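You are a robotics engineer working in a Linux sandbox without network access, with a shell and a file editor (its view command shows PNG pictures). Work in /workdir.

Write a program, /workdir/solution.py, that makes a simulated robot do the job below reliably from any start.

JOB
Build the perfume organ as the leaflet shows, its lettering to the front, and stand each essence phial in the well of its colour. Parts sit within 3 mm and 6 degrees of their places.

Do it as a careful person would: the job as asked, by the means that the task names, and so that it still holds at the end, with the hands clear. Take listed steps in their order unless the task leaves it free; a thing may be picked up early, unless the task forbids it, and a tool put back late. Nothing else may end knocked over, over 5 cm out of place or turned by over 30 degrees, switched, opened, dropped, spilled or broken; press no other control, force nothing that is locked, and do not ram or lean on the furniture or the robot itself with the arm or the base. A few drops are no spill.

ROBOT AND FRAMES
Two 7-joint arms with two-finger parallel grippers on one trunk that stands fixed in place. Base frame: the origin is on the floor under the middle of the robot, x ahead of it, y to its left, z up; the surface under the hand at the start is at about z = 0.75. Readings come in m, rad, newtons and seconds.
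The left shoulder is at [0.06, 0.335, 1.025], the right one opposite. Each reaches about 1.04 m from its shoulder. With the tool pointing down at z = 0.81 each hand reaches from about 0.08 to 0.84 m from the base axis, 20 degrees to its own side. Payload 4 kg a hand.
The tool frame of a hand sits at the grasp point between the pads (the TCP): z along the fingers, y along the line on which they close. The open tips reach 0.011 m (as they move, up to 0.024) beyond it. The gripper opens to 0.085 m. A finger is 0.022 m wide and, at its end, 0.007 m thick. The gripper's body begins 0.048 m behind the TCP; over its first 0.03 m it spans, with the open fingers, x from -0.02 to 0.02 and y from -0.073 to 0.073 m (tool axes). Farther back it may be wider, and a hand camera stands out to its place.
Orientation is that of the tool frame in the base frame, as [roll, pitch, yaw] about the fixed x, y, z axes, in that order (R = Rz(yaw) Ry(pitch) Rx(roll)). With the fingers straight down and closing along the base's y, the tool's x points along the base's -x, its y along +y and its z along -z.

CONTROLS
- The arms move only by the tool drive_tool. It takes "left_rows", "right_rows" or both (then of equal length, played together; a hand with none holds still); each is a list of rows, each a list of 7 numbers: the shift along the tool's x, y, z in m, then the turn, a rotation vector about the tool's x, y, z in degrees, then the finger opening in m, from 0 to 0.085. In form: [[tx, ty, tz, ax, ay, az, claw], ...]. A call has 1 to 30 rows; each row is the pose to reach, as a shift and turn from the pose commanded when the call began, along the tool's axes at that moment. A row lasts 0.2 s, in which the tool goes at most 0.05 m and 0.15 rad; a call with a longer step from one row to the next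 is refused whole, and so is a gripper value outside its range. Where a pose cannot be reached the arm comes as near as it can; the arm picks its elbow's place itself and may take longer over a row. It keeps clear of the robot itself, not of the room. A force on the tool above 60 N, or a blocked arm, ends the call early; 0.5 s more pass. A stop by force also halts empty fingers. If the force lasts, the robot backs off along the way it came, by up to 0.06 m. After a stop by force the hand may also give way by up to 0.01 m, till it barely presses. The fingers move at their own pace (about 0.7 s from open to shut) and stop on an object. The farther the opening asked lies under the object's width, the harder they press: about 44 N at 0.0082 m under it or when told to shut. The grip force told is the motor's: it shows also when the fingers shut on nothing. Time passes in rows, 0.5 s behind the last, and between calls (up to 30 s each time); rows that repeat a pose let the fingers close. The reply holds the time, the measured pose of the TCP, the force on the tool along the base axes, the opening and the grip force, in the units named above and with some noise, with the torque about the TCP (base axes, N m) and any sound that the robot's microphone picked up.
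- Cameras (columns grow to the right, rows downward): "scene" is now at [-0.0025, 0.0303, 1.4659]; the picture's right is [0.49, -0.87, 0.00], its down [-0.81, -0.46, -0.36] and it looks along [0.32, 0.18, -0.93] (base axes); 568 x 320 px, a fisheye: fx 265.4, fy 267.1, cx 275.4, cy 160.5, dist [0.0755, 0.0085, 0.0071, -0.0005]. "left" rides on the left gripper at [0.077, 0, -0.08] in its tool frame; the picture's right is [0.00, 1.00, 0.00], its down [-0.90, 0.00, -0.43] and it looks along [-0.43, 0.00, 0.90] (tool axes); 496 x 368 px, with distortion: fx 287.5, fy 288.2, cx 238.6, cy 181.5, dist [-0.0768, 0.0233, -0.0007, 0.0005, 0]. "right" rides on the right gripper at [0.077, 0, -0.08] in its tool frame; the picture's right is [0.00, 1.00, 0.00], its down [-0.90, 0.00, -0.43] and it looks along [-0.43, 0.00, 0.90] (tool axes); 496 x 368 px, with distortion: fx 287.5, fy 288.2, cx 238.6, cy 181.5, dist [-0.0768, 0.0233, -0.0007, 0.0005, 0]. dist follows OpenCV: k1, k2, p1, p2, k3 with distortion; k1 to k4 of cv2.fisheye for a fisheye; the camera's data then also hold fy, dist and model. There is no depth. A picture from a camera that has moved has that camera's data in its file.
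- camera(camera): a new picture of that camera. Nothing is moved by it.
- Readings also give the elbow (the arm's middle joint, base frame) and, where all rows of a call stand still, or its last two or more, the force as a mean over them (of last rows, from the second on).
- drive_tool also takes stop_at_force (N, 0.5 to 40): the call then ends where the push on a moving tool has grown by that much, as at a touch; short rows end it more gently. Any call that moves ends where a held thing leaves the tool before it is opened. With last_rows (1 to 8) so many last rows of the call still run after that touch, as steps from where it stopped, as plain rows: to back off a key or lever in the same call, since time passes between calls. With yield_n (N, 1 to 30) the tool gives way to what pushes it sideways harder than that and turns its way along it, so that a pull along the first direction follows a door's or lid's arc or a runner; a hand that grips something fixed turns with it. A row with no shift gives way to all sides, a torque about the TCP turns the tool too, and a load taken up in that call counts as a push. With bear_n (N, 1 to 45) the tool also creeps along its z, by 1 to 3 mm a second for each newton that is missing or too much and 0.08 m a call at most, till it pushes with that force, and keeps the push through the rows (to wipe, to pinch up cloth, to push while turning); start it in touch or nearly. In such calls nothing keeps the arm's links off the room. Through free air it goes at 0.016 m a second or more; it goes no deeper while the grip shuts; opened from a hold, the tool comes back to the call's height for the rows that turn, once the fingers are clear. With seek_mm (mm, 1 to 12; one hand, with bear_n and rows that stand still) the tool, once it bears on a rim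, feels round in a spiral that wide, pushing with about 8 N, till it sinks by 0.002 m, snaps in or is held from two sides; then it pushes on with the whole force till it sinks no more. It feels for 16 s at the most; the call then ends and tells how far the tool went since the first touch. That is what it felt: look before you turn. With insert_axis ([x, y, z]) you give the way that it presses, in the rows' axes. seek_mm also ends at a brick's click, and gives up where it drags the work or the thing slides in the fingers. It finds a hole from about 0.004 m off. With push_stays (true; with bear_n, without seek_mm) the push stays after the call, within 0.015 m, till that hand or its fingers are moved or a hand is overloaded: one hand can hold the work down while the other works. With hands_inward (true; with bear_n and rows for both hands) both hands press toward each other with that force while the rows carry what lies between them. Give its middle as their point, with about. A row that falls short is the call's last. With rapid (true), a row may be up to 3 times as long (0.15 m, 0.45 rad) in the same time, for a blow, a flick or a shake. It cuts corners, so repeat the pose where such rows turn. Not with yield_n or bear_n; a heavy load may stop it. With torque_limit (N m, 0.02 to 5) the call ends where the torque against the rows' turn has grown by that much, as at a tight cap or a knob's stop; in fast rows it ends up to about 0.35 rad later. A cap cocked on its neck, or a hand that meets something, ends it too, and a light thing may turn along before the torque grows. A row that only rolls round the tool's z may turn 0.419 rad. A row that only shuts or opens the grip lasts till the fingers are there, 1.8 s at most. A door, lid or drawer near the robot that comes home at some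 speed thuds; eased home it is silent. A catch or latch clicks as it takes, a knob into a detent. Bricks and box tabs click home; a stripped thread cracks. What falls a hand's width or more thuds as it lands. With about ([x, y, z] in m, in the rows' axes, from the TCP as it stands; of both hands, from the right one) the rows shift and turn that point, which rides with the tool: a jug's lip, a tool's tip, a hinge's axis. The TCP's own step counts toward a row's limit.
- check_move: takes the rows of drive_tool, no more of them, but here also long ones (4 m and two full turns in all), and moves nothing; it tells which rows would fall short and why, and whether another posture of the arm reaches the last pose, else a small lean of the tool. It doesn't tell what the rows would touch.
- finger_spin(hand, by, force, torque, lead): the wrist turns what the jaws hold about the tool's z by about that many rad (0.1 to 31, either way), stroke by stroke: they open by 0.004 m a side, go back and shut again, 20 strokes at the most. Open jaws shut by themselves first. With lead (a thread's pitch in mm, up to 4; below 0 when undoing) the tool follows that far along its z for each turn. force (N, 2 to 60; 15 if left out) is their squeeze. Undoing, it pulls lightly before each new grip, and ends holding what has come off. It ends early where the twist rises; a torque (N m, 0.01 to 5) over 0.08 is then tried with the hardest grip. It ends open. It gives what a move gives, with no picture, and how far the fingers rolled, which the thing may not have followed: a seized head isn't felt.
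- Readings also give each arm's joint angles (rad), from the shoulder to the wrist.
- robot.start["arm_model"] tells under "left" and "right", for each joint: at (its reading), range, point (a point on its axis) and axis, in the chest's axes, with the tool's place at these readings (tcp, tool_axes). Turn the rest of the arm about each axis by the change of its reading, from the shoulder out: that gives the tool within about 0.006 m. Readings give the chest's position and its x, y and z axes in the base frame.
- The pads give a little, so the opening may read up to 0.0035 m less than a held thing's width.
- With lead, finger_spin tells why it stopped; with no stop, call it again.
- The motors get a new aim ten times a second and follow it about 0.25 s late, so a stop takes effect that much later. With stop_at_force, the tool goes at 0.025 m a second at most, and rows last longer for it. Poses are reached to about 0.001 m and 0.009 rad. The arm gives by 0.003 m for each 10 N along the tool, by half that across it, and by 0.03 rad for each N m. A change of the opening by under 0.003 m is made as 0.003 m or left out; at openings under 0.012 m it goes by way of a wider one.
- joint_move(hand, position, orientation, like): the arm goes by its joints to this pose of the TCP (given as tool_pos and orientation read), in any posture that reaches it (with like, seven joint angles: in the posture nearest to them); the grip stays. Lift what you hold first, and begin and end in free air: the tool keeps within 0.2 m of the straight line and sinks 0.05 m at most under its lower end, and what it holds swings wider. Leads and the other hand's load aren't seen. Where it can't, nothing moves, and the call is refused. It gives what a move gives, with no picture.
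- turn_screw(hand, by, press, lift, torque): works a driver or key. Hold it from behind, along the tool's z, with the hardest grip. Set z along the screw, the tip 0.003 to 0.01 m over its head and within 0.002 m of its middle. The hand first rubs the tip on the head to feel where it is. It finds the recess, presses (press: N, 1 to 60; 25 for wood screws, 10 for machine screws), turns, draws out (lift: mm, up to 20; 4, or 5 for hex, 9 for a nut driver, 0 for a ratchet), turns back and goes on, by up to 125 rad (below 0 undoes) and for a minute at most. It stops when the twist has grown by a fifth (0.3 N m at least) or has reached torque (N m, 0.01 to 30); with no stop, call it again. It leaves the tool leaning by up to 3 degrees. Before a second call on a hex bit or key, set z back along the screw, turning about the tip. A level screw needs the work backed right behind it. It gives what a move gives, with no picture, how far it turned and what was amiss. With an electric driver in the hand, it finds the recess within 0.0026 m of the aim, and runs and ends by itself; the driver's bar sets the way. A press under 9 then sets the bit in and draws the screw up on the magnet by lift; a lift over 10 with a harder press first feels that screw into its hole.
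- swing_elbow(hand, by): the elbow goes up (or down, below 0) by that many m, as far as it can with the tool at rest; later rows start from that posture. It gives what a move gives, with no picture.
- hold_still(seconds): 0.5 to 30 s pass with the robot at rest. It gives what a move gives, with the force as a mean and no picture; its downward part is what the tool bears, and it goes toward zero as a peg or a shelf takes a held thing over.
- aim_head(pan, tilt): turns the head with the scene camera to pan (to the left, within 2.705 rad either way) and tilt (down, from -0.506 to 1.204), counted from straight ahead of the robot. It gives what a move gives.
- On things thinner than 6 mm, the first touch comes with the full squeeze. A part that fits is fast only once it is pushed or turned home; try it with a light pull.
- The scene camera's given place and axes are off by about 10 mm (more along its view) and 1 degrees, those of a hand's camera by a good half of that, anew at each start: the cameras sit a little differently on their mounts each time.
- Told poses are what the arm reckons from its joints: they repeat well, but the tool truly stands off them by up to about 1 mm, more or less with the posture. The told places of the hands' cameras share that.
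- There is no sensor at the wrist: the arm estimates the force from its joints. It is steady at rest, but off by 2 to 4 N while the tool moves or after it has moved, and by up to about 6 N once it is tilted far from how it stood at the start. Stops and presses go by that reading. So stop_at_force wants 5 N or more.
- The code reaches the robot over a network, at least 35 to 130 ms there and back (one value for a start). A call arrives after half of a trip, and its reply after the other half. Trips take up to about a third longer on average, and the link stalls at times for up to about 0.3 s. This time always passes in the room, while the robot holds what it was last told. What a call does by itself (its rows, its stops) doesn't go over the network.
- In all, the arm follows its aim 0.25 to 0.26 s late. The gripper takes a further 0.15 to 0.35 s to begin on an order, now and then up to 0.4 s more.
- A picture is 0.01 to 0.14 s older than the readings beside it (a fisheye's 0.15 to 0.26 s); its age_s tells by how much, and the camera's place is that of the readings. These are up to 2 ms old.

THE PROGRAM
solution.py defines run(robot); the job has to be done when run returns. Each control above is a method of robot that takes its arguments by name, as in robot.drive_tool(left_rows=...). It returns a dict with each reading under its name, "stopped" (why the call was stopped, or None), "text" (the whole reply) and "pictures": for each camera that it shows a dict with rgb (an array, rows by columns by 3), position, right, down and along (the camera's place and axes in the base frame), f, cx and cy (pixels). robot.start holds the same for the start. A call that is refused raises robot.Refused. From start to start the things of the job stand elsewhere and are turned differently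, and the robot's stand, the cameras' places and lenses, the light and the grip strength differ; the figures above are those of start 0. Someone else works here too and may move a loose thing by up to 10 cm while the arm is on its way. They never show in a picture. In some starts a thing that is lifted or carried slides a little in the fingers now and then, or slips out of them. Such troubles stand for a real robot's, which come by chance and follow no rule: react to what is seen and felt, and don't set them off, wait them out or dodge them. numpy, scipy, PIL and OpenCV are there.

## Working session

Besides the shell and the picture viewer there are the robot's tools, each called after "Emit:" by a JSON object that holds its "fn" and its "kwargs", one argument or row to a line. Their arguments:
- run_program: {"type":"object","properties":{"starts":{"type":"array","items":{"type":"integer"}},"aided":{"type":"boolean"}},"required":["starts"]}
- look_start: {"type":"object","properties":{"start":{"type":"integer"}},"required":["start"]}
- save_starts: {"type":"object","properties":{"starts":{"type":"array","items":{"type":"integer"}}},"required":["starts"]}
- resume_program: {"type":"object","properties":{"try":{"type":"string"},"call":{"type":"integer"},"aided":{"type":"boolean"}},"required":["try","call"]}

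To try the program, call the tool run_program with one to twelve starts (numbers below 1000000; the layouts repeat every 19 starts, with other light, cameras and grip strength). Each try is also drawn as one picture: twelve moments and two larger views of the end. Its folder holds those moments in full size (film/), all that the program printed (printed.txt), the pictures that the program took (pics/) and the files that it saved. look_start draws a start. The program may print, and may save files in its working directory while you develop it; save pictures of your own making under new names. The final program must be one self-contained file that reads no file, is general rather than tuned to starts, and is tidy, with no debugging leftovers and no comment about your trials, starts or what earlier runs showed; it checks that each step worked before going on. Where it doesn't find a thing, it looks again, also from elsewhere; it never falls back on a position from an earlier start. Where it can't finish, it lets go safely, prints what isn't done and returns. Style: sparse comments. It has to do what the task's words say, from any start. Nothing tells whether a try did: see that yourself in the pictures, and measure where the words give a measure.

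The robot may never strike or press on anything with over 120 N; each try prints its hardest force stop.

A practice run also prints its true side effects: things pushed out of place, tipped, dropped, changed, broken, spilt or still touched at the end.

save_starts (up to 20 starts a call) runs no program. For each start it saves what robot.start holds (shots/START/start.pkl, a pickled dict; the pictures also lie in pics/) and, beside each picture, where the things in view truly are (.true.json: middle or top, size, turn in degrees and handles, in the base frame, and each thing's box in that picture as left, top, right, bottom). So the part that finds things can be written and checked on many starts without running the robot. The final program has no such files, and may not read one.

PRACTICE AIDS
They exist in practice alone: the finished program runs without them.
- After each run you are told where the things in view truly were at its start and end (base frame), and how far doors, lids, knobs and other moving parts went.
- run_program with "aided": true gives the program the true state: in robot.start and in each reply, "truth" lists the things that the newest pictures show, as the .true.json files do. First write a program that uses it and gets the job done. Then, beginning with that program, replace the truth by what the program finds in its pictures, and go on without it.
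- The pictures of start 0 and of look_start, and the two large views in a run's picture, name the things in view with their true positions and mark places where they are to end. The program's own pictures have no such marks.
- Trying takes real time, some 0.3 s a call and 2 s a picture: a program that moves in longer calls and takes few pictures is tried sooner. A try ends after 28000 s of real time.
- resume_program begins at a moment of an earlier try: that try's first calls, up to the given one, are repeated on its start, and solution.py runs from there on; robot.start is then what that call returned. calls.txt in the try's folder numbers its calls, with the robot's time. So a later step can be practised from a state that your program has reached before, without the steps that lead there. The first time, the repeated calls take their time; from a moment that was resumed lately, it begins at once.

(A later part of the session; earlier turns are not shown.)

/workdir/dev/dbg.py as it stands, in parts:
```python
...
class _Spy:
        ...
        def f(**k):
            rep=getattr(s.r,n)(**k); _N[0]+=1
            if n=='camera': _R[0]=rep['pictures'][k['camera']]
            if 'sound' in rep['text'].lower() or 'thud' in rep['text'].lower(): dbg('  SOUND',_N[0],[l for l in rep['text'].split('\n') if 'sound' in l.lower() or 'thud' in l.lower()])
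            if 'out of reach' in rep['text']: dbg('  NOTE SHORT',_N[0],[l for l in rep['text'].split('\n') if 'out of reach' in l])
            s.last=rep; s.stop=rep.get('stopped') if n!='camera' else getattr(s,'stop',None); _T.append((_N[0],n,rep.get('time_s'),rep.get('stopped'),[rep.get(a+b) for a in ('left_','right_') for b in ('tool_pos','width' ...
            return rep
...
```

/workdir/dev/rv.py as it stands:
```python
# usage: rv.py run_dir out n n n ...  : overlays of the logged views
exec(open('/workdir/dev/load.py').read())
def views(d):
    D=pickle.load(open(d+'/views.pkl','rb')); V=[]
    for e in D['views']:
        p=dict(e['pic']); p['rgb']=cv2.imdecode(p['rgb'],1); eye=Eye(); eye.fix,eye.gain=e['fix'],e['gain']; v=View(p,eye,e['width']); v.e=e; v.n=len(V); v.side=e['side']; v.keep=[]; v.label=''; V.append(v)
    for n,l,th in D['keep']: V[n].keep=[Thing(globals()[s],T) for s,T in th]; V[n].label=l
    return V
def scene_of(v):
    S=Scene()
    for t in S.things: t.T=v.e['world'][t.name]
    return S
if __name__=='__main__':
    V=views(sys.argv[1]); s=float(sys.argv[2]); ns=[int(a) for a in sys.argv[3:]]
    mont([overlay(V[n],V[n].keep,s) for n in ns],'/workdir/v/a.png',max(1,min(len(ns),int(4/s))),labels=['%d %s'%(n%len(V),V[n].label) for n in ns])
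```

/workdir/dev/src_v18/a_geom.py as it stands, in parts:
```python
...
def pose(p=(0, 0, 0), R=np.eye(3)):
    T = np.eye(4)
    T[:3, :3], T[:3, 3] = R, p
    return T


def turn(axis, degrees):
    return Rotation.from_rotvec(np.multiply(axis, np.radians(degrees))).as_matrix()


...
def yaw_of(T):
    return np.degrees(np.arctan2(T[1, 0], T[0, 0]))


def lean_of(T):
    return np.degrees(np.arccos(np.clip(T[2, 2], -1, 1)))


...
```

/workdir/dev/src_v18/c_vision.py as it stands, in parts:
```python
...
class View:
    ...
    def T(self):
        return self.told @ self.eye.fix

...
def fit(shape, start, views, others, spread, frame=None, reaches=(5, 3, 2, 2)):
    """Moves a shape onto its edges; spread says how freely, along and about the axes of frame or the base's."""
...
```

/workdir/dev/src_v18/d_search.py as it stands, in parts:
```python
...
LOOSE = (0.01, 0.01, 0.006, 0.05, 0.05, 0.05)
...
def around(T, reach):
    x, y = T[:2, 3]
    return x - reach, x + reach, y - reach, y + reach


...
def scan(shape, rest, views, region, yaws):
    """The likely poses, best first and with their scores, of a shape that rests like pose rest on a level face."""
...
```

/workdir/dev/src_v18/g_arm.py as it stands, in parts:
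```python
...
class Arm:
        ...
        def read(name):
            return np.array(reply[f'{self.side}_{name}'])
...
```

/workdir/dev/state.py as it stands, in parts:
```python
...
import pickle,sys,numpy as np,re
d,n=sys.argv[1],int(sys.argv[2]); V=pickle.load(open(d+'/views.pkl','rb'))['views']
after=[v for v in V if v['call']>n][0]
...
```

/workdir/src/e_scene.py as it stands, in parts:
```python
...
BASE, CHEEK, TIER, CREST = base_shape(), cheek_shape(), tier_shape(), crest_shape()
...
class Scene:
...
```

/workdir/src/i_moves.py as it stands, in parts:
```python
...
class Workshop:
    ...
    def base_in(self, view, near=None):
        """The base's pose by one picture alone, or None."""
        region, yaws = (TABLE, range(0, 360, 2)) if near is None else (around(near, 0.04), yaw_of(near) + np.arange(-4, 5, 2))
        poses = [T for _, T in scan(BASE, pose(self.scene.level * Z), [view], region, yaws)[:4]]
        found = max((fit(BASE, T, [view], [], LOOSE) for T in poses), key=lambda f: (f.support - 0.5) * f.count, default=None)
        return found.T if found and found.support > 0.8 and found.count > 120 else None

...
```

```bash
cd /workdir; echo 73; head -60 runs/035_start73/log.txt | cut -c1-160 | awk '!s[$0]++'; echo 75; head -70 runs/035_start75/log.txt | cut -c1-160 | awk '!s[$0]++'
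```

```text
73
  found leaflet 0.58 hue 0.1 lean 60 [614.8 198.7 747.8]
   refit | 0.24 0.15 2633 [ -0.3  -1.4  -5.1   0.4   1.  -16.4] | 0.36 0.16 2105 [ -4.4  -4.5 -14.  -57.7 153.8   0.2]
   refit | 0.23 0.13 2592 [-2.3 -1.1 -6.3  1.3 -2.8 32.9] | 0.29 0.18 2624 [   0.8   -7.5   -6.  -101.1 -133.1   22.6]
  found teal phial 0.70 hue 0.6 lean 0 [ 419.2 -204.7  759.4]
   refit | 0.60 0.60 232 [-1.2 -7.4 -0.6  0.3  0.1  0. ] | 0.67 0.65 206 [ -4.5  -7.8  -4.9  15.5 116.3  -1.2]
  found strip pot 0.67 hue 1.6 lean 0 [ 603.7 -215.3  752.2]
  found black phial 0.52 hue 2.1 lean 109 [320.6 456.4 749.8]
cal left 8 [ 0.   0.1  0.  -5.1 -3.4 14.1] [396.6  48.1 743.5] -89.99626709703449
cal right 12 [ -2.2   1.2  -9.6  -0.6 -15.4   8.3] [388.3  49.4 758.7] -90.05745987169021
 sweep for left cheek [ 0.5 -0.3  0.8]
  confirm teal phial [28, 29, 30, 31, 32, 33] 0.83 0.79 487 hue 0.0 [-0.   0.2  0.1 -0.4  2.2  0.4]
  confirm strip pot [28, 29, 30, 31, 32, 33] 0.87 0.87 222 hue 0.5 [-0.1  0.1 -0.2  0.2 -0.2 -0. ]
   refit | 0.00 0.00 0 [0. 0. 0. 0. 0. 0.] | 0.00 0.00 0 [0. 0. 0. 0. 0. 0.]
   refit | 0.15 0.14 415 [ 2.1  2.5 -0.8  0.5 -0.5 25.4] | 0.27 0.12 451 [ -1.3   1.8  -6.1  39.2 142.7  -0.3]
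  found left cheek 0.78 hue 0.1 lean 0 [ 527.9 -268.5  759.1]
  found right cheek 0.76 hue 0.0 lean 0 [ 476.2 -268.6  759.1]
  found yellow phial 0.90 hue 0.0 lean 0 [ 419.2 -263.3  759.5]
  found green phial 0.84 hue 0.4 lean 0 [ 361.3 -263.4  759.5]
  found white phial 0.82 hue 0.0 lean 0 [ 303.5 -204.5  759.4]
  found orange phial 0.88 hue 0.2 lean 0 [ 419.4 -145.6  759.4]
  found red phial 0.89 hue 0.0 lean 0 [ 303.5 -145.6  759.6]
  found purple phial 0.84 hue 0.0 lean 0 [ 419.2 -322.5  759.3]
  found pink phial 0.87 hue 0.0 lean 0 [ 361.4 -217.4  759.5]
  found blue phial 0.86 hue 0.0 lean 0 [ 303.3 -322.3  759.5]
  found brown phial 0.76 hue 0.0 lean 0 [ 361.4 -322.1  759.9]
  found grey phial 0.78 hue 0.0 lean 0 [ 361.6 -145.7  759.6]
 sweep for green tier None
   refit | 0.53 0.44 1907 [-1.6 -1.1 -4.3 -8.1  2.3  3.5] | 0.53 0.44 1908 [ -1.5  -1.2  -4.3 -20.1   1.8   5.8]
  confirm base [34, 35, 36, 37, 38, 39, 40, 41, 42, 43, 44, 45] 0.53 0.44 1907 hue 0.0 [-1.1  1.6 -4.3  2.3  8.1  3.5]
  confirm left cheek [34, 35, 36, 37, 38, 39, 40, 41, 42, 43, 44, 45] 0.80 0.73 743 hue 0.0 [ 0.1 -0.  -0.5  2.4  1.8 -2.3]
   refit | 0.73 0.71 768 [ 0.1  0.1  0.  -0.6 -0.8 -0.6] | 0.73 0.72 769 [ 0.3  0.1  0.  -1.1 -2.7 -2. ]
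  confirm right cheek [34, 35, 36, 37, 38, 39, 40, 41, 42, 43, 44, 45] 0.73 0.71 768 hue 0.0 [-0.1 -0.1  0.   0.6  0.8 -0.6]
  confirm yellow phial [34, 35, 36, 37, 38, 39, 40, 41, 42, 43, 44, 45] 0.87 0.86 369 hue 0.0 [-0.1 -0.2 -0.3 -0.7  0.9  0. ]
  confirm green phial [34, 35, 36, 37, 38, 39, 40, 41, 42, 43, 44, 45] 0.88 0.85 328 hue 0.0 [-0.2 -0.1 -0.2  0.3  0.8 -0. ]
  confirm white phial [34, 35, 36, 37, 38, 39, 40, 41, 42, 43, 44, 45] 0.83 0.82 415 hue 0.0 [-0.4 -0.  -0.6  0.1  1.6 -0. ]
  confirm orange phial [34, 35, 36, 37, 38, 39, 40, 41, 42, 43, 44, 45] 0.78 0.72 559 hue 0.4 [-0.3  0.1 -0.3  1.  -0.5  0. ]
  confirm red phial [34, 35, 36, 37, 38, 39, 40, 41, 42, 43, 44, 45] 0.75 0.71 510 hue 0.1 [-0.5  0.4 -0.6  1.   1.4  0. ]
  confirm purple phial [34, 35, 36, 37, 38, 39, 40, 41, 42, 43, 44, 45] 0.80 0.78 257 hue 0.2 [-0.3 -0.2  0.  -0.1  0.1  0. ]
  confirm pink phial [34, 35, 36, 37, 38, 39, 40, 41, 42, 43, 44, 45] 0.86 0.83 391 hue 0.1 [-0.1 -0.2 -0.5 -0.4 -0.7 -0. ]
  confirm blue phial [34, 35, 36, 37, 38, 39, 40, 41, 42, 43, 44, 45] 0.88 0.86 322 hue 0.0 [-0.5 -0.2 -0.5 -0.4  2.3  0. ]
  confirm brown phial [34, 35, 36, 37, 38, 39, 40, 41, 42, 43, 44, 45] 0.77 0.76 330 hue 0.1 [-0.3 -0.1 -0.2 -0.6  2.1  0. ]
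   refit | 0.57 0.44 213 [-0.7 -0.   0.1 -0.5  1.9 -0.7] | 0.61 0.53 214 [ -0.4  -0.4   0.3 -36.1   1.8   0.3]
  confirm black phial [34, 35, 36, 37, 38, 39, 40, 41, 42, 43, 44, 45] 0.57 0.44 213 hue 2.3 [ 0.7  0.  -0.   0.5 -0.   2. ]
  confirm teal phial [34, 35, 36, 37, 38, 39, 40, 41, 42, 43, 44, 45] 0.83 0.79 474 hue 0.1 [-0.1 -0.2 -0.1 -0.   0.6  0. ]
   refit | 0.64 0.61 499 [-0.4  0.3 -0.5  0.6  1.   0. ] | 0.68 0.64 498 [ -1.    0.6  -0.6   6.8  16.1 -28.1]
  confirm grey phial [34, 35, 36, 37, 38, 39, 40, 41, 42, 43, 44, 45] 0.64 0.61 499 hue 0.0 [-0.4  0.3 -0.5  0.5  1.1  0. ]
  confirm strip pot [34, 35, 36, 37, 38, 39, 40, 41, 42, 43, 44, 45] 0.88 0.87 188 hue 1.8 [ 0.1  0.   0.1  0.1 -0.4 -0. ]
  found green tier 0.85 hue 0.2 lean 0 [387.5 338.2 743.5]
  found pink tier 0.90 hue 0.1 lean 0 [463.6 338.1 743.7]
  found cream tier 0.91 hue 0.2 lean 0 [311.6 338.1 743.7]
  found crest 0.66 hue 0.0 lean 0 [529.1 338.  742.3]
 sweep for base [0.4 0.1 0.8]
   refit | 0.40 0.39 744 [ 5.9 -1.6  2.8  0.3 -5.5 -4. ] | 0.40 0.41 749 [  6.4  -1.    3.   35.1 -12.9  -2.4]
  confirm green tier [46, 47, 48, 49, 50, 51] 0.40 0.39 744 hue 0.0 [-1.6 -5.9  2.8 -5.5 -0.3 -4. ]
   refit | 0.21 0.20 335 [-2.   3.4  1.  -1.1  0.3 -0. ] | 0.35 0.31 364 [  -6.4    2.9    3.7 -125.7   31.7   -2.3]
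  confirm orange phial [46, 47, 48, 49, 50, 51] 0.21 0.20 335 hue 9.9 [-2.1  3.3  1.  -1.1  0.2 -0. ]
   refit | 0.24 0.25 221 [ 3.8  3.6  1.1 -1.2  0.7  0.1] | 0.35 0.36 225 [   1.7    4.1    6.3 -120.    23.3   -1.6]
  confirm red phial [46, 47, 48, 49, 50, 51] 0.24 0.25 221 hue 6.9 [ 3.8  3.6  1.1 -1.2  0.7  0.1]
   refit | 0.36 0.29 142 [-5.3 -1.6  1.1  0.6  0.4 -0.1] | 0.45 0.34 105 [ -4.1   4.9   8.2 145.1  60.8   4.3]
75
  found leaflet 0.67 hue 0.2 lean 60 [568.  338.5 753.6]
   refit | 0.26 0.15 2496 [ 0.4  0.1 -8.5  5.5  0.2  2.7] | 0.28 0.21 2000 [ -4.6  -1.7 -14.9 -43.7 151.6   4.8]
   refit | 0.28 0.15 2557 [-2.5  0.2 -7.   2.7 -1.9 18. ] | 0.32 0.22 2237 [   0.9   -0.3  -10.5  -12.8 -134.5   21.3]
  found left cheek 0.67 hue 0.1 lean 0 [ 499.1 -268.5  742.7]
  found green tier 0.76 hue 0.3 lean 0 [343.1 339.1 759.3]
  found pink tier 0.72 hue 0.2 lean 0 [419.  340.  759.1]
  found cream tier 0.77 hue 0.3 lean 0 [267.3 338.2 759.9]
  found crest 0.73 hue 0.1 lean 0 [491.  389.9 757.6]
  found yellow phial 0.67 hue 0.3 lean 0 [ 389.8 -264.7  743.3]
  found green phial 0.60 hue 0.2 lean 0 [ 331.4 -265.4  742.8]
  found white phial 0.63 hue 0.0 lean 0 [ 272.9 -207.1  743.4]
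  found orange phial 0.61 hue 0.5 lean 0 [ 388.5 -145.5  758.8]
  found red phial 0.56 hue 0.0 lean 0 [ 271.7 -147.8  743.1]
  found purple phial 0.71 hue 0.2 lean 0 [ 381.6 -333.1  742.6]
  found pink phial 0.54 hue 0.3 lean 0 [ 331.2 -205.5  758.2]
  found blue phial 0.75 hue 0.0 lean 0 [ 274.3 -325.1  743.1]
  found brown phial 0.68 hue 0.0 lean 0 [ 332.5 -324.1  743.4]
  found black phial 0.59 hue 0.0 lean 0 [ 273.4 -266.   743. ]
  found teal phial 0.64 hue 0.3 lean 0 [ 388.7 -205.7  743.3]
  found grey phial 0.58 hue 0.0 lean 0 [ 314.9 -145.5  743.3]
   refit | 0.58 0.46 209 [ 0.4  2.7 -0.4 -0.1  0.1 -0. ] | 0.77 0.77 213 [  -0.    -3.1  -17.6 -139.1    1.5   -0.1]
  found strip pot 0.67 hue 2.4 lean 0 [ 607.1 -281.5  749.7]
cal left 12 [ 1.8  5.3 -8.4 -1.3 -7.7  0.1] [355.4  49.2 758.3] -89.34079009849543
cal right 7 [ -7.5  -3.2 -10.1  -8.3   9.7  -0.8] [347.5  50.3 753.6] -89.18009497613218
 sweep for right cheek [ 0.5 -0.3  0.8]
   refit | 0.30 0.13 1262 [-1.9  0.3  3.1  2.3 -0.4 -7.7] | 0.33 0.28 1247 [  1.2   4.9   8.7 -22.8 -20.5  -9.6]
  confirm left cheek [28, 29, 30, 31, 32, 33] 0.30 0.13 1262 hue 0.0 [ 1.9 -0.3  3.1 -2.3  0.4 -7.7]
   refit | 0.24 0.22 494 [-1.8  5.   1.  -0.4 -0.4  0. ] | 0.39 0.30 500 [ -0.    5.7  11.8 -64.3  12.6  -0.9]
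  confirm yellow phial [28, 29, 30, 31, 32, 33] 0.24 0.22 494 hue 1.1 [-1.9  4.9  1.  -0.4 -0.4  0. ]
   refit | 0.41 0.35 492 [ 3.   5.7  0.8 -1.4 -0.3  0. ] | 0.39 0.33 493 [   1.6    0.2    0.9 -130.4   20.8   -1.5]
  confirm green phial [28, 29, 30, 31, 32, 33] 0.41 0.35 492 hue 1.5 [ 3.   5.7  0.8 -1.4 -0.3  0. ]
   refit | 0.40 0.37 318 [ 3.7  4.1  5.2 -0.1  0.5 -0. ] | 0.42 0.36 318 [  3.8   3.6   6.1 -18.    1.6  -0.2]
  confirm white phial [28, 29, 30, 31, 32, 33] 0.40 0.37 318 hue 0.7 [ 3.7  4.1  5.2 -0.1  0.5 -0. ]
   refit | 0.26 0.20 429 [ 2.2  3.4  1.4  0.4  0.4 -0. ] | 0.35 0.26 438 [ 2.5  4.2  8.  28.2 97.4 -2. ]
  confirm orange phial [28, 29, 30, 31, 32, 33] 0.26 0.20 429 hue 0.3 [ 2.2  3.4  1.4  0.4  0.4 -0. ]
   refit | 0.36 0.34 197 [ 4.6  4.   1.4 -0.   0.2  0. ] | 0.67 0.57 196 [  3.5   5.4   5.1 -27.4 -12.6   0.9]
  confirm red phial [28, 29, 30, 31, 32, 33] 0.67 0.57 196 hue 1.0 [  3.5   5.4   5.1 -27.4 -12.6   0.9]
   refit | 0.20 0.18 512 [-1.2  1.1 -0.5 -0.5 -0.6  0. ] | 0.35 0.34 470 [  -5.    -1.6   14.7 -152.1   48.3   -0. ]
  confirm purple phial [28, 29, 30, 31, 32, 33] 0.20 0.18 512 hue 1.0 [-1.3  1.1 -0.5 -0.5 -0.6  0. ]
   refit | 0.32 0.31 358 [3.6 3.9 5.1 0.  0.1 0. ] | 0.40 0.33 366 [  1.5   3.5   4.8 -22.8 120.2   1.7]
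  confirm pink phial [28, 29, 30, 31, 32, 33] 0.32 0.31 358 hue 0.2 [3.5 3.9 5.1 0.  0.1 0. ]
   refit | 0.41 0.37 372 [-0.7  4.1 -1.2  0.1 -0.9 -0. ] | 0.43 0.39 371 [  0.5   4.3  -1.7   5.4 -42.9  -0.2]
  confirm blue phial [28, 29, 30, 31, 32, 33] 0.41 0.37 372 hue 1.6 [-0.8  4.1 -1.2  0.1 -0.9 -0. ]
   refit | 0.42 0.38 445 [ 2.3  4.  -0.2 -0.8  0.6 -0. ] | 0.43 0.42 444 [  1.5   3.4  -0.3 -14.1  27.    0.9]
  confirm brown phial [28, 29, 30, 31, 32, 33] 0.42 0.38 445 hue 1.0 [ 2.3  4.  -0.2 -0.8  0.6 -0. ]
   refit | 0.44 0.42 430 [ 1.5  5.   1.5 -0.9 -0.4  0. ] | 0.46 0.42 430 [  2.    4.4   2.2 -12.4  -4.2  -0.1]
  confirm black phial [28, 29, 30, 31, 32, 33] 0.44 0.42 430 hue 2.3 [ 1.5  5.   1.5 -0.9 -0.4  0. ]
   refit | 0.26 0.24 475 [ 0.6  3.1 -0.9 -0.6 -0.3  0. ] | 0.40 0.38 474 [   3.4   -2.     2.4 -188.9   51.9   -3.6]
  confirm teal phial [28, 29, 30, 31, 32, 33] 0.26 0.24 475 hue 0.8 [ 0.4  3.1 -0.9 -0.6 -0.4  0. ]
   refit | 0.35 0.30 318 [ 5.   2.9  2.  -0.4  0.4  0. ] | 0.47 0.42 313 [  5.7   2.5   8.4 -27.    3.2  -0.3]
  confirm grey phial [28, 29, 30, 31, 32, 33] 0.35 0.30 318 hue 0.9 [ 4.9  3.   2.  -0.4  0.4  0. ]
   refit | 0.28 0.24 215 [-0.  -5.6 -1.2 -0.2  0.3  0. ] | 0.45 0.39 221 [ -3.1  -5.  -10.4   9.8  -4.5   1.1]
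  confirm strip pot [28, 29, 30, 31, 32, 33] 0.28 0.24 215 hue 3.6 [-0.  -5.6 -1.2 -0.2  0.3  0. ]
   refit | 0.00 0.00 0 [0. 0. 0. 0. 0. 0.] | 0.00 0.00 0 [0. 0. 0. 0. 0. 0.]
   refit | 0.22 0.24 328 [ 2.   3.4  0.   0.4 -0.3 36.7] | 0.35 0.17 350 [  1.    8.8  -0.3  76.  110.4 -14.9]
   refit | 0.73 0.44 1885 [ 1.1  0.9  3.5  7.   0.7 -2.9] | 0.74 0.44 1885 [ 1.1  1.   3.5 11.8  0.7 -3.3]
  confirm base [34, 35, 36, 37, 38, 39, 40, 41, 42, 43, 44, 45] 0.73 0.44 1885 hue 0.0 [ 1.  -1.1  3.5  0.8 -7.  -2.9]
  confirm green tier [34, 35, 36, 37, 38, 39, 40, 41, 42, 43, 44, 45] 0.92 0.92 1197 hue 0.3 [ 0.1  0.  -0.3  2.2  0.1  0.6]
  confirm pink tier [34, 35, 36, 37, 38, 39, 40, 41, 42, 43, 44, 45] 0.93 0.93 1236 hue 0.2 [ 0.1  0.1 -0.2  1.   0.1  1.7]
  confirm cream tier [34, 35, 36, 37, 38, 39, 40, 41, 42, 43, 44, 45] 0.91 0.89 1192 hue 0.3 [-0.1  0.1 -0.4  2.5  2.1 -1.9]
  confirm crest [34, 35, 36, 37, 38, 39, 40, 41, 42, 43, 44, 45] 0.80 0.78 1105 hue 0.0 [ 0.1  0.1  0.  -1.3  5.8  1.9]
   refit | 0.36 0.34 649 [-6.  -4.4 -2.9  0.  -0.3  0.4] | 0.75 0.70 612 [-10.5  -3.4   5.7  30.1  21.1  -4. ]
  confirm red phial [34, 35, 36, 37, 38, 39, 40, 41, 42, 43, 44, 45] 0.75 0.70 612 hue 0.5 [-10.6  -3.3   5.6  30.1  21.1  -4.2]
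   refit | 0.47 0.49 330 [-7.3 -0.5 -0.9  0.4 -0.5  0. ] | 0.80 0.79 330 [-10.1  -1.8  10.8  -4.   20.2  -0. ]
  confirm brown phial [34, 35, 36, 37, 38, 39, 40, 41, 42, 43, 44, 45] 0.80 0.79 330 hue 0.0 [-10.1  -1.8  10.8  -4.   20.2  -0. ]
   refit | 0.42 0.37 333 [-6.6 -1.4 -2.3  0.4  0.2 -0. ] | 0.78 0.76 289 [-9.1 -2.9  9.7 -1.  21.6 -0.1]
  confirm black phial [34, 35, 36, 37, 38, 39, 40, 41, 42, 43, 44, 45] 0.78 0.76 289 hue 0.1 [-9.1 -2.9  9.7 -1.  21.6 -0.1]
   refit | 0.33 0.10 1044 [ 0.3  1.4 -7.4  9.2 -1.   2.3] | 0.38 0.17 878 [ -4.4  -2.4 -15.5  -2.2 148.5  -0.9]
   refit | 0.28 0.17 1108 [-2.2  0.6 -3.8  0.8  1.1 -6. ] | 0.39 0.18 1125 [  -0.7   -0.3   -6.6  -19.1 -122.2   13.6]
```

```bash
cd /workdir; awk '/^strip pot/ {p=1} p' runs/035_start72/log.txt | grep -v "confirm .* phial" | head -70 | cut -c1-170
```

```text
strip pot right 4.4 call 458
   refit | 0.57 0.42 29 [ 0.2 -0.  -0.2  0.  -0.  -0. ] | 0.57 0.38 39 [ 0.4  0.1 -5.3 -1.8 83.   0.2]
  confirm strip pot [138] 0.57 0.42 29 hue 0.4 [-0.2 -0.1 -0.2 -0.   0.  -0. ]
   refit | 0.64 0.46 35 [-0.1  0.3 -0.3 -0.1 -0.1 -0. ] | 0.69 0.47 33 [ 0.1  0.1 -0.9 -6.2 -3.5 -0. ]
  confirm strip pot [139] 0.64 0.46 35 hue 0.2 [ 0.2 -0.2 -0.3 -0.   0.1 -0. ]
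  confirm strip pot [140] 0.81 0.58 38 hue 0.4 [-0.5  0.  -0.6 -0.1  0.1 -0. ]
 grip 24.1 [ 2.7 -0.7  2.9]
 hand 141 0.78 0.78 19 [-0.1  0.1  0.   0.  -0.2  0. ]
 seat 0.80 212 [-0.3 -0.   0.4  0.2  0.3  1.1]
   refit | 0.68 0.47 19 [-0.2 -0.2  0.   0.   0.3  0. ] | 0.95 0.93 16 [-2.6  0.   3.6  0.1  6.4 -0. ]
 SLID 142 0.95 0.93 16 [ 3.2  0.  -2.8 -0.1  6.4 -0. ]
 seat 0.69 128 [-0.2 -0.3 -0.1 -0.   0.2  1.1]
 in [-1.1 -0.3  3.3 -1.3  2.4  2.5] [ 2.8 -0.9  4.2] stopped in row 17 
   refit | 0.54 0.48 13 [-1.5 -1.9 -0.1  0.1 -0.   0. ] | 0.78 0.65 27 [ -1.5  -0.8   9.5   8.8 -84.1   0.6]
  confirm strip pot [143] 0.78 0.65 27 hue 0.6 [ 1.5  0.8  9.5 -9.2 84.1  0.9]
strip pot left 2.8 call 478
   refit | 0.53 0.34 40 [ 3.4  0.2  0.3 -0.  -0.   0.2] | 0.64 0.58 38 [   1.    -0.6    6.5 -154.1  -12.7    0.7]
  confirm strip pot [144] 0.53 0.34 40 hue 5.8 [ 3.4  0.3  0.1 -0.  -0.   0.2]
   refit | 0.53 0.32 40 [ 0.1  0.2 -0.1 -0.  -0.1  0.2] | 0.71 0.62 38 [  -3.9   -0.7   10.2 -156.9    7.7   -0.5]
  confirm strip pot [145] 0.53 0.32 40 hue 5.5 [ 0.1  0.2 -0.1 -0.  -0.1  0.2]
   refit | 0.43 0.22 31 [ 3.1  0.5  0.4  0.   0.1 -0.1] | 0.75 0.51 24 [ -3.6  -0.4  10.7  -3.  139.8   0.2]
  confirm strip pot [146] 0.75 0.51 24 hue 7.4 [ -2.7  -0.4  11.   -3.9 139.8  -0.3]
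 grip 24.1 [ 0.5 -0.3  0.3]
 hand 147 1.00 1.00 12 [-0.   0.   0.  -0.  -0.1  0. ]
 seat 0.76 133 [ 0.4  0.6 -0.5  0.  -0.1 -4.6]
 hand 148 1.00 1.00 12 [-0.1  0.1 -0.  -0.  -0.1  0. ]
 seat 0.77 111 [-0.2 -0.1 -0.2  0.1 -0.1 -0.9]
 BLOCKED [-0.1  0.2 23.7 -4.3  0.9 -5.3] [ 0.5 -0.4  1.8] stopped in row 4 (
 SEEK [ 0.3  0.2 22.8 -8.3 -8.1 15.3] [4.6 0.2 6.9] None
 hand 149 1.00 1.00 12 [-0.4 -0.  -0.2  0.  -0.3  0. ]
 seat 0.77 128 [ 0.2  0.   0.1 -0.   0.   0.4]
 hand 150 0.94 0.80 12 [-0.2 -0.  -0.1  0.  -0.1 -0. ]
 seat 0.75 113 [-0.2 -0.1 -0.1  0.  -0.1  0. ]
 BLOCKED [ 0.2  0.1 23.4  2.8 -0.4 -0.9] [ 0.1 -0.1  1.3] stopped in row 5 (
 SEEK [ 0.5 -0.2 23.   0.8  0.6 -4.2] [-0.8  2.5  6.6] None
 hand 151 1.00 1.00 12 [-0.3  0.  -0.2 -0.  -0.2  0. ]
 seat 0.78 131 [-0.3  0.  -0.1 -0.1 -0.   1.1]
 hand 152 1.00 1.00 12 [-0. -0. -0.  0. -0. -0.]
 seat 0.79 111 [-0.   0.  -0.  -0.1 -0.1 -1.3]
 BLOCKED [ 1.  -0.  23.6 -1.  -5.8 -4.4] [ 3.2 -0.1  1.1] stopped in row 5 (
 SEEK [ 3.6  1.1 22.2 -1.2  7.2 33.8] [ 3.5 -0.5  4.3] None
 hand 153 0.83 0.74 12 [-1.   0.1 -0.6 -0.  -0.5  0. ]
 seat 0.64 135 [-0.3 -0.1  0.2  0.   0.   0.5]
 hand 154 0.79 0.69 12 [-0.4  0.1 -0.3 -0.  -0.1  0. ]
 seat 0.61 126 [ 0.2 -0.   0.1  0.1  0.   0.5]
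 BLOCKED [-0.2  0.1 31.   0.9  0.2 -0.2] [ 0.9 -0.7 -0.2] stopped in row 4 (
 SEEK [  3.2  -0.   30.9   4.8  -6.9 -18.7] [0.2 1.2 5. ] None
TROUBLE 524 ('the strip pot does not go in',) None
   refit | 0.58 0.46 12 [-0.1  0.1  0.   0.   0.1  0. ] | 0.67 0.59 12 [ -1.4  -0.   -0.4  -0.  220.7  -0. ]
 hand 155 0.58 0.46 12 [ 0.1  0.1 -0.  -0.   0.1 -0. ]
   refit | 0.37 0.27 40 [-1.9  1.2 -0.5  0.3 -0.1 -0.9] | 0.46 0.30 40 [  -0.9    0.5   -6.3   47.4 -145.     3.1]
  confirm strip pot [156] 0.37 0.27 40 hue 0.3 [-2.   1.2 -0.1  0.1 -0.1 -1. ]
TROUBLE 531 ('the strip pot is not where it was',) None
   refit | 0.75 0.74 2276 [-0.3 -0.1  0.6 -1.7 -1.9  1.7] | 0.75 0.74 2279 [-0.2 -0.1  0.6 -1.8 -2.   1.7]
  confirm base [157, 158, 159, 160, 161, 162] 0.75 0.74 2276 hue 0.0 [-0.1  0.3  0.6 -1.9  1.7  1.7]
   refit | 0.75 0.71 258 [ 0.3  0.4 -1.1  0.7  0.   0.1] | 0.77 0.73 255 [  0.8  -0.2  -1.2 -10.2  -9.6   0.6]
   refit | 0.73 0.70 321 [ 0.7  0.9 -0.8  0.5 -0.   0.1] | 0.74 0.72 321 [ 0.5  0.7 -0.7 -5.6  5.2 -0.1]
   refit | 0.43 0.44 105 [ 1.2 -2.9 -0.1 -0.1 -0.   0. ] | 0.55 0.52 76 [ -0.7   1.  -13.2 148.4  -2.6  -0.2]
   refit | 0.74 0.72 2223 [0.  0.1 0.3 2.3 1.9 0.3] | 0.75 0.73 2224 [0.  0.2 0.3 2.5 2.  0.4]
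  confirm base [163, 164, 165, 166, 167, 168] 0.74 0.72 2223 hue 0.0 [ 0.1 -0.   0.3  1.9 -2.2  0.3]
   refit | 0.57 0.44 239 [-0.5  0.1 -0.5  0.6 -1.3 -0. ] | 0.63 0.50 245 [  0.4   1.3  -0.8  26.5 -21.8   3. ]
   refit | 0.50 0.47 78 [ 0.5 -3.2 -0.1  0.1  0.  -0. ] | 0.69 0.65 69 [   2.6   -1.1  -10.9   -3.2 -141.4   -0.2]
 sweep for strip pot [0.4 0.1 0.8]
   refit | 0.74 0.74 1954 [ 0.  -0.2 -0.1 -0.5 -2.4  0.6] | 0.74 0.74 1947 [ 0.1 -0.2 -0.1 -0.5 -2.7  0.5]
  confirm base [169, 170, 171, 172, 173, 174] 0.74 0.74 1954 hue 0.0 [-0.2 -0.  -0.1 -2.4  0.5  0.6]
   refit | 0.39 0.31 108 [ 0.1 -2.7  0.3  0.2 -0.1  0. ] | 0.60 0.55 84 [ 0.  -0.3 -9.5  3.  -0.1 -0. ]
   refit | 0.72 0.70 3303 [ 0.3  0.  -0.4 -1.9 -0.5 -1.6] | 0.72 0.70 3300 [ 0.3 -0.  -0.4 -2.3 -0.5 -1.7]
  confirm base [175, 176, 177, 178, 179, 180, 181, 182, 183, 184, 185, 186] 0.72 0.70 3303 hue 0.0 [ 0.  -0.3 -0.4 -0.5  1.9 -1.6]
  confirm crest [175, 176, 177, 178, 179, 180, 181, 182, 183, 184, 185, 186] 0.92 0.83 365 hue 0.1 [-0.3  0.1 -0.3 -2.2 -1.8  1.8]
   refit | 0.74 0.70 359 [-0.5  0.  -0.9  1.2 -0.2  0.1] | 0.76 0.71 359 [-0.2  1.  -0.9 21.9 -6.6  4.7]
```

```bash
cd /workdir; cat > dev/t_cal3.py <<'E'
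exec(open('/workdir/dev/rv.py').read().split("if __name__")[0])
d=sys.argv[1]; V=views(d)
W=Workshop.__new__(Workshop); W.scene=Scene()
near=pose([float(sys.argv[2]),float(sys.argv[3]),0.759],turn(Z,-90))
for v in V[:28]:
    v.eye.fix=np.eye(4)
    a=W.base_in(v) if v.n%10<6 and v.n<20 else None
    poses=[T for _,T in scan(BASE,pose(0.759*Z),[v],around(near,0.04),yaw_of(near)+np.arange(-4,5,2))[:4]]
    fs=sorted((fit(BASE,T,[v],[],LOOSE) for T in poses),key=lambda f:-(f.support-0.5)*f.count)
    print(v.n,v.side,(v.T[:3,3]*1000).round(),'free',None if a is None else ((a[:3,3]*1000).round(1),round(yaw_of(a))),'|',*[('%.2f %d'%(f.support,f.count),(f.T[:3,3]*1000).round(1),'%.1f'%lean_of(f.T)) for f in fs[:2]])
E
python3 dev/t_cal3.py runs/035_start73 0.388 0.05 | cut -c1-220
```

```text
0 right [ 360. -361. 1200.] free None | ('0.33 66', array([386.2,  13.5, 759. ]), '0.8') ('0.31 65', array([350.1,  13.3, 759.1]), '1.5')
1 right [ 520. -399. 1200.] free None |
2 right [ 600. -239. 1200.] free (array([399.8,  46.5, 751.8]), -90) | ('0.92 132', array([405.9,  38.8, 757.7]), '4.7') ('0.78 131', array([381. ,  44.7, 757.9]), '0.7')
3 right [ 400. -160. 1200.] free (array([395.6,  50.9, 749.9]), -90) | ('1.00 190', array([395.6,  50.9, 749.9]), '1.2') ('0.57 190', array([371.8,  50.2, 758.6]), '2.6')
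4 right [ 339.   -0. 1200.] free (array([396.8,  51.3, 750.4]), -90) | ('1.00 316', array([396.9,  51.3, 750.4]), '0.9') ('0.63 316', array([369. ,  51. , 750.7]), '1.2')
5 right [ 540.   -0. 1200.] free (array([397.1,  49.6, 747. ]), -89) | ('1.00 316', array([397.1,  49.6, 747. ]), '0.7') ('1.00 316', array([397.1,  49.6, 747. ]), '0.7')
6 right [ 361.   63. 1165.] free None | ('1.00 316', array([390.9,  57.4, 749.1]), '0.8') ('0.65 304', array([418.6,  57.7, 749.1]), '0.3')
7 right [ 411.   85. 1165.] free None | ('1.00 316', array([396.4,  46.9, 748.9]), '0.9') ('0.64 316', array([369.5,  46.6, 748.8]), '1.1')
8 right [ 435.   43. 1165.] free None | ('1.00 316', array([387.4,  40.6, 749.2]), '0.8') ('0.62 316', array([414.5,  40.8, 749.1]), '0.5')
9 right [ 404.   12. 1165.] free None | ('1.00 316', array([379.9,  47.3, 749.2]), '0.9') ('0.64 316', array([352.5,  46.9, 749. ]), '0.9')
10 left [ 360.  459. 1199.] free None | ('0.48 60', array([397.5,  84.2, 758.5]), '0.6') ('0.46 59', array([363. ,  83.9, 758.7]), '0.5')
11 left [ 520.  500. 1199.] free None |
12 left [ 600.  340. 1200.] free (array([404.8,  45.9, 754.1]), -88) | ('1.00 126', array([404.9,  45.9, 754.2]), '2.0') ('0.76 126', array([380. ,  47. , 755.9]), '1.3')
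13 left [ 399.  260. 1200.] free (array([398.5,  45.5, 746.1]), -89) | ('1.00 190', array([398.5,  45.5, 746.1]), '1.3') ('0.55 190', array([373.1,  47.8, 755.7]), '0.4')
14 left [ 340.  100. 1201.] free (array([395.9,  46.4, 744. ]), -89) | ('1.00 316', array([395.9,  46.4, 744. ]), '0.3') ('0.96 316', array([396. ,  46.4, 744.6]), '0.5')
15 left [ 540.  100. 1199.] free (array([395.8,  43.6, 744.2]), -89) | ('1.00 316', array([395.8,  43.6, 744.2]), '0.6') ('0.59 316', array([359.4,  43.1, 745.5]), '0.7')
16 left [ 360.   31. 1163.] free None | ('0.61 316', array([391.9,  47.4, 766.3]), '7.7') ('0.56 313', array([392.8,  37. , 771.4]), '8.0')
17 left [ 409.    8. 1163.] free None | ('0.63 304', array([399.7,  52.4, 762.1]), '7.7') ('0.60 311', array([399.9,  43. , 764.2]), '7.4')
18 left [ 434.   50. 1163.] free None | ('0.62 316', array([395.4,  60.5, 763.8]), '7.6') ('0.61 316', array([395.9,  51.3, 765.3]), '7.5')
19 left [ 402.   81. 1163.] free None | ('0.62 316', array([387.4,  58.7, 763.3]), '7.3') ('0.60 316', array([388.1,  49.5, 764. ]), '7.7')
20 left [ 421.  187. 1062.] free None | ('0.67 316', array([382.9,  46.3, 749.6]), '5.4') ('0.54 315', array([388.8,  61.6, 763.9]), '4.8')
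21 left [ 536.   72. 1061.] free None | ('0.59 316', array([394. ,  51.8, 758. ]), '5.9') ('0.57 316', array([399.6,  60.7, 764.2]), '6.6')
22 left [ 445.  -85. 1062.] free None | ('0.69 300', array([394.5,  55.7, 750. ]), '5.9') ('0.58 299', array([400.8,  37.8, 764.4]), '1.4')
23 left [ 264.   -0. 1061.] free None | ('0.64 312', array([394.2,  46.7, 755.3]), '5.9') ('0.57 308', array([390.4,  35.1, 764. ]), '2.7')
24 right [ 422.  -91. 1061.] free None | ('0.99 316', array([380.2,  50.9, 749.5]), '0.6') ('0.61 316', array([357.8,  50.2, 751.3]), '1.2')
25 right [ 537.   23. 1061.] free None | ('1.00 316', array([384.2,  41.9, 749.5]), '0.9') ('0.43 307', array([364.1,  43.4, 757. ]), '1.9')
26 right [ 445.  182. 1061.] free None | ('1.00 303', array([394.5,  43.8, 749.3]), '0.6') ('0.58 316', array([357.3,  43.7, 750.2]), '0.5')
27 right [ 264.   96. 1061.] free None | ('1.00 316', array([393.7,  55.4, 749.2]), '0.8') ('0.54 316', array([366.2,  65.2, 766.4]), '0.6')
```

```bash
cd /workdir; python3 dev/t_cal3.py runs/035_start75 0.355 0.049 | cut -c1-220; python3 dev/rv.py runs/035_start73 0.66 10 11 12 13 14 15 16 17 18 19 20 21 22 23 24 25 26 27
```

```text
0 right [ 360. -360. 1199.] free None | ('0.40 63', array([351.4,  12.6, 759.3]), '0.2') ('0.38 64', array([333.4,  12.8, 759.1]), '0.6')
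1 right [ 520. -399. 1200.] free None |
2 right [ 600. -240. 1200.] free (array([356.7,  47.9, 754.4]), -90) | ('1.00 132', array([356.8,  47.8, 754.5]), '1.4') ('0.78 130', array([341.7,  46. , 757.4]), '0.4')
3 right [ 400. -160. 1200.] free (array([353.3,  45.8, 753.1]), -89) | ('0.94 190', array([353.2,  46. , 752.8]), '3.3') ('0.58 190', array([328.2,  49.3, 759.4]), '3.7')
4 right [ 340.    0. 1200.] free (array([392.6,  51.3, 743.4]), 91) | ('1.00 316', array([350.6,  50.8, 743.7]), '0.7') ('0.56 316', array([328.8,  40.3, 772.7]), '1.4')
5 right [ 540.   -1. 1200.] free (array([351.1,  50.8, 746. ]), -89) | ('1.00 316', array([351.1,  50.7, 746.1]), '0.6') ('0.62 316', array([321.2,  50.4, 747.9]), '1.4')
6 right [ 316.   64. 1165.] free None | ('0.63 315', array([356.5,  51.6, 763.6]), '6.9') ('0.61 316', array([356.8,  42.3, 766.2]), '7.8')
7 right [ 365.   87. 1164.] free None | ('0.65 305', array([355.3,  47.4, 762.5]), '7.2') ('0.61 314', array([355.2,  56.6, 763.7]), '7.2')
8 right [ 389.   44. 1164.] free None | ('0.64 316', array([358.7,  56.9, 761.2]), '7.5') ('0.57 316', array([360.9,  47.7, 768.3]), '7.5')
9 right [ 358.   13. 1164.] free None | ('0.63 316', array([361.1,  53.9, 759.7]), '7.5') ('0.57 316', array([364.2,  42.9, 774.8]), '8.1')
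10 left [ 361.  459. 1199.] free None | ('0.38 48', array([353.6,  80.3, 759.2]), '0.3') ('0.34 46', array([341.4,  80.3, 759.4]), '0.3')
11 left [ 521.  500. 1199.] free None |
12 left [ 600.  340. 1199.] free None | ('1.00 126', array([357. ,  44.8, 756.9]), '0.5') ('0.76 126', array([330.9,  44.2, 756.6]), '0.4')
13 left [ 400.  261. 1199.] free (array([354.2,  43.6, 751.3]), -89) | ('1.00 190', array([354.2,  43.6, 751.3]), '0.3') ('0.58 190', array([327.5,  45. , 755.8]), '0.6')
14 left [ 339.  100. 1200.] free (array([353.6,  43.4, 749.9]), -89) | ('1.00 316', array([353.6,  43.4, 749.8]), '0.6') ('0.63 316', array([326.9,  43.1, 750.9]), '1.1')
15 left [ 541.  100. 1200.] free (array([353.8,  43.5, 751.9]), -89) | ('1.00 316', array([353.8,  43.5, 751.9]), '0.8') ('0.60 316', array([320.3,  43.1, 753.9]), '1.5')
16 left [ 317.   30. 1170.] free None | ('1.00 316', array([350.6,  48.7, 749.4]), '0.6') ('0.64 316', array([323.2,  48.4, 749.5]), '0.4')
17 left [ 368.    9. 1170.] free None | ('1.00 316', array([355.7,  44.1, 749.4]), '0.6') ('0.64 310', array([383. ,  44.4, 749.2]), '0.7')
18 left [ 391.   51. 1170.] free None | ('1.00 316', array([360.3,  48.9, 749.3]), '0.3') ('0.65 316', array([332.4,  48.5, 749.3]), '0.1')
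19 left [ 360.   81. 1170.] free None | ('1.00 316', array([357.3,  53.9, 749.3]), '0.4') ('0.64 306', array([385.1,  54.3, 749.3]), '0.6')
20 left [ 380.  190. 1076.] free None | ('1.00 316', array([356.9,  50.6, 748. ]), '0.3') ('0.50 316', array([346.3,  67.6, 770.7]), '1.4')
21 left [ 496.   74. 1076.] free None | ('0.82 316', array([357.2,  48.5, 748.7]), '0.5') ('0.51 316', array([345.8,  56.2, 768.5]), '2.0')
22 left [ 404.  -84. 1076.] free None | ('0.98 314', array([355.1,  47. , 748.2]), '0.6') ('0.57 313', array([362.1,  31.2, 768.3]), '0.5')
23 left [ 222.    1. 1076.] free None | ('0.62 316', array([354.3,  51.4, 758. ]), '5.4') ('0.50 316', array([318. ,  39.2, 766.9]), '0.5')
24 right [ 380.  -90. 1076.] free None | ('0.67 316', array([356.9,  57.2, 750.5]), '5.8') ('0.50 315', array([359.7,  42.3, 758.7]), '2.0')
25 right [ 495.   24. 1077.] free None | ('0.63 316', array([358. ,  56.2, 760.1]), '6.5') ('0.58 316', array([362.1,  47.2, 765.9]), '5.9')
26 right [ 404.  182. 1077.] free None | ('0.68 309', array([350.8,  43.9, 751.6]), '5.1') ('0.58 314', array([358. ,  59. , 767.5]), '5.4')
27 right [ 222.   97. 1076.] free None | ('0.64 316', array([359.6,  42.6, 756. ]), '5.8') ('0.57 316', array([330.9,  54.9, 763.2]), '0.9')
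```

View /workdir/v/a.png

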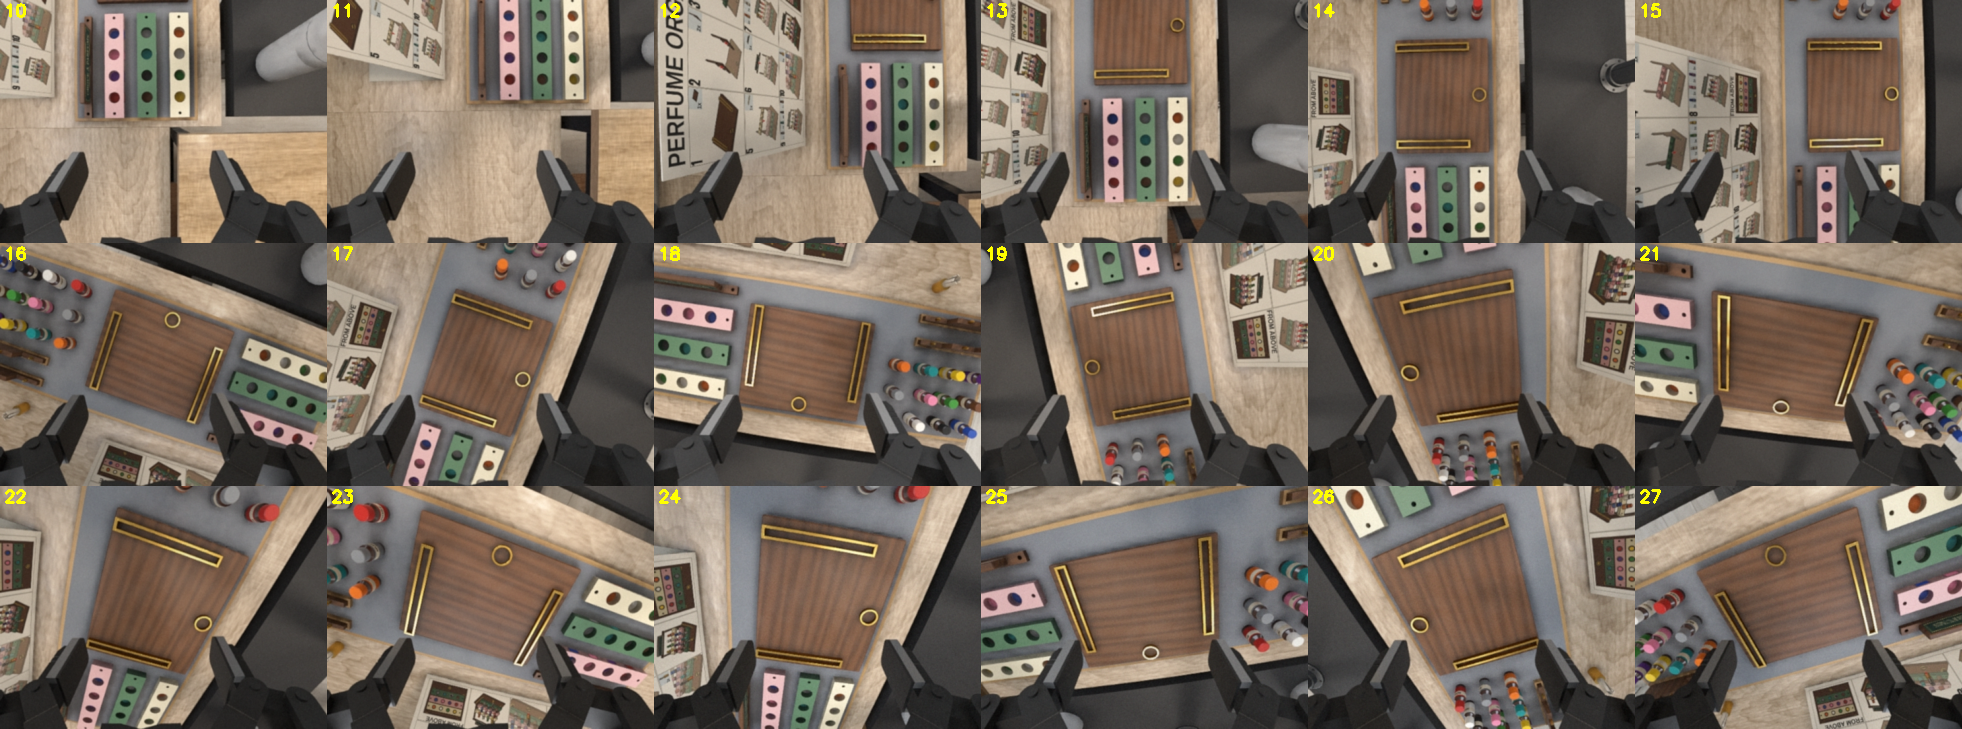

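```bash
cd /workdir; grep -h "^cal" runs/*/log.txt | sort -u | cut -c1-110 | awk '{print}' | python3 -c "
import sys,re,numpy as np
np.set_printoptions(precision=1,suppress=True,linewidth=200)
R=[]
for l in sys.stdin:
    m=re.match(r'cal (\w+) (\d+) \[(.*?)\]',l)
    if m: R.append([int(m[2])]+list(map(float,m[3].split())))
R=np.array(R); print(len(R)); print('min',R.min(0)); print('max',R.max(0)); print('std',R.std(0)); print(np.sort(R[:,3])); print(np.sort(R[:,0]))"; ls runs/*/views.pkl | wc -l; ls runs/*/views.pkl | tr '\n' ' ' | sed 's#runs/##g; s#/views.pkl##g'
```

```text
66
min [  7.   -7.5  -6.5 -11.7 -13.5 -15.4 -17.4]
max [14.   5.2  7.5 13.2 11.3 16.3 14.1]
std [1.  3.1 2.9 6.4 5.8 6.2 6.6]
[-11.7 -11.5 -11.1 -10.1  -9.9  -9.6  -9.1  -9.   -9.   -9.   -8.9  -8.4  -8.4  -6.6  -6.6  -5.6  -5.6  -5.4  -5.4  -5.1  -3.7  -3.7  -3.3  -3.3  -2.8  -2.8  -2.8  -2.8  -2.8  -2.7  -2.7  -2.   -2.
  -1.9  -1.7  -0.1   0.    1.5   1.5   1.6   1.8   2.5   2.6   2.7   2.7   3.    3.    3.9   4.3   4.4   4.8   5.1   5.2   5.5   6.1   6.1   6.7   6.7   6.7   7.7   7.9   7.9   9.1  11.6  12.3  13.2]
[ 7.  8. 11. 11. 11. 11. 11. 11. 11. 11. 11. 12. 12. 12. 12. 12. 12. 12. 12. 12. 12. 12. 12. 12. 12. 12. 12. 12. 12. 12. 12. 12. 12. 12. 12. 12. 12. 12. 12. 12. 12. 12. 12. 12. 12. 12. 12. 12. 12.
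 12. 12. 12. 12. 12. 12. 12. 12. 13. 13. 13. 13. 13. 13. 14. 14. 14.]
39
011_start30 012_start19 012_start30 014_start19 014_start20 015_start19 015_start20 015_start21 015_start24 016_start21 016_start23 016_start24 016_start25 021_start23 021_start25 021_start26 021_start27 022_start27 022_start28 022_start29 022_start31 023_start57 023_start58 023_start59 023_start60 023_start62 023_start68 024_start62 025_start62 026_start62 027_start62 029_start62 034_start62 035_start70 035_start71 035_start72 035_start73 035_start74 035_start75 
```

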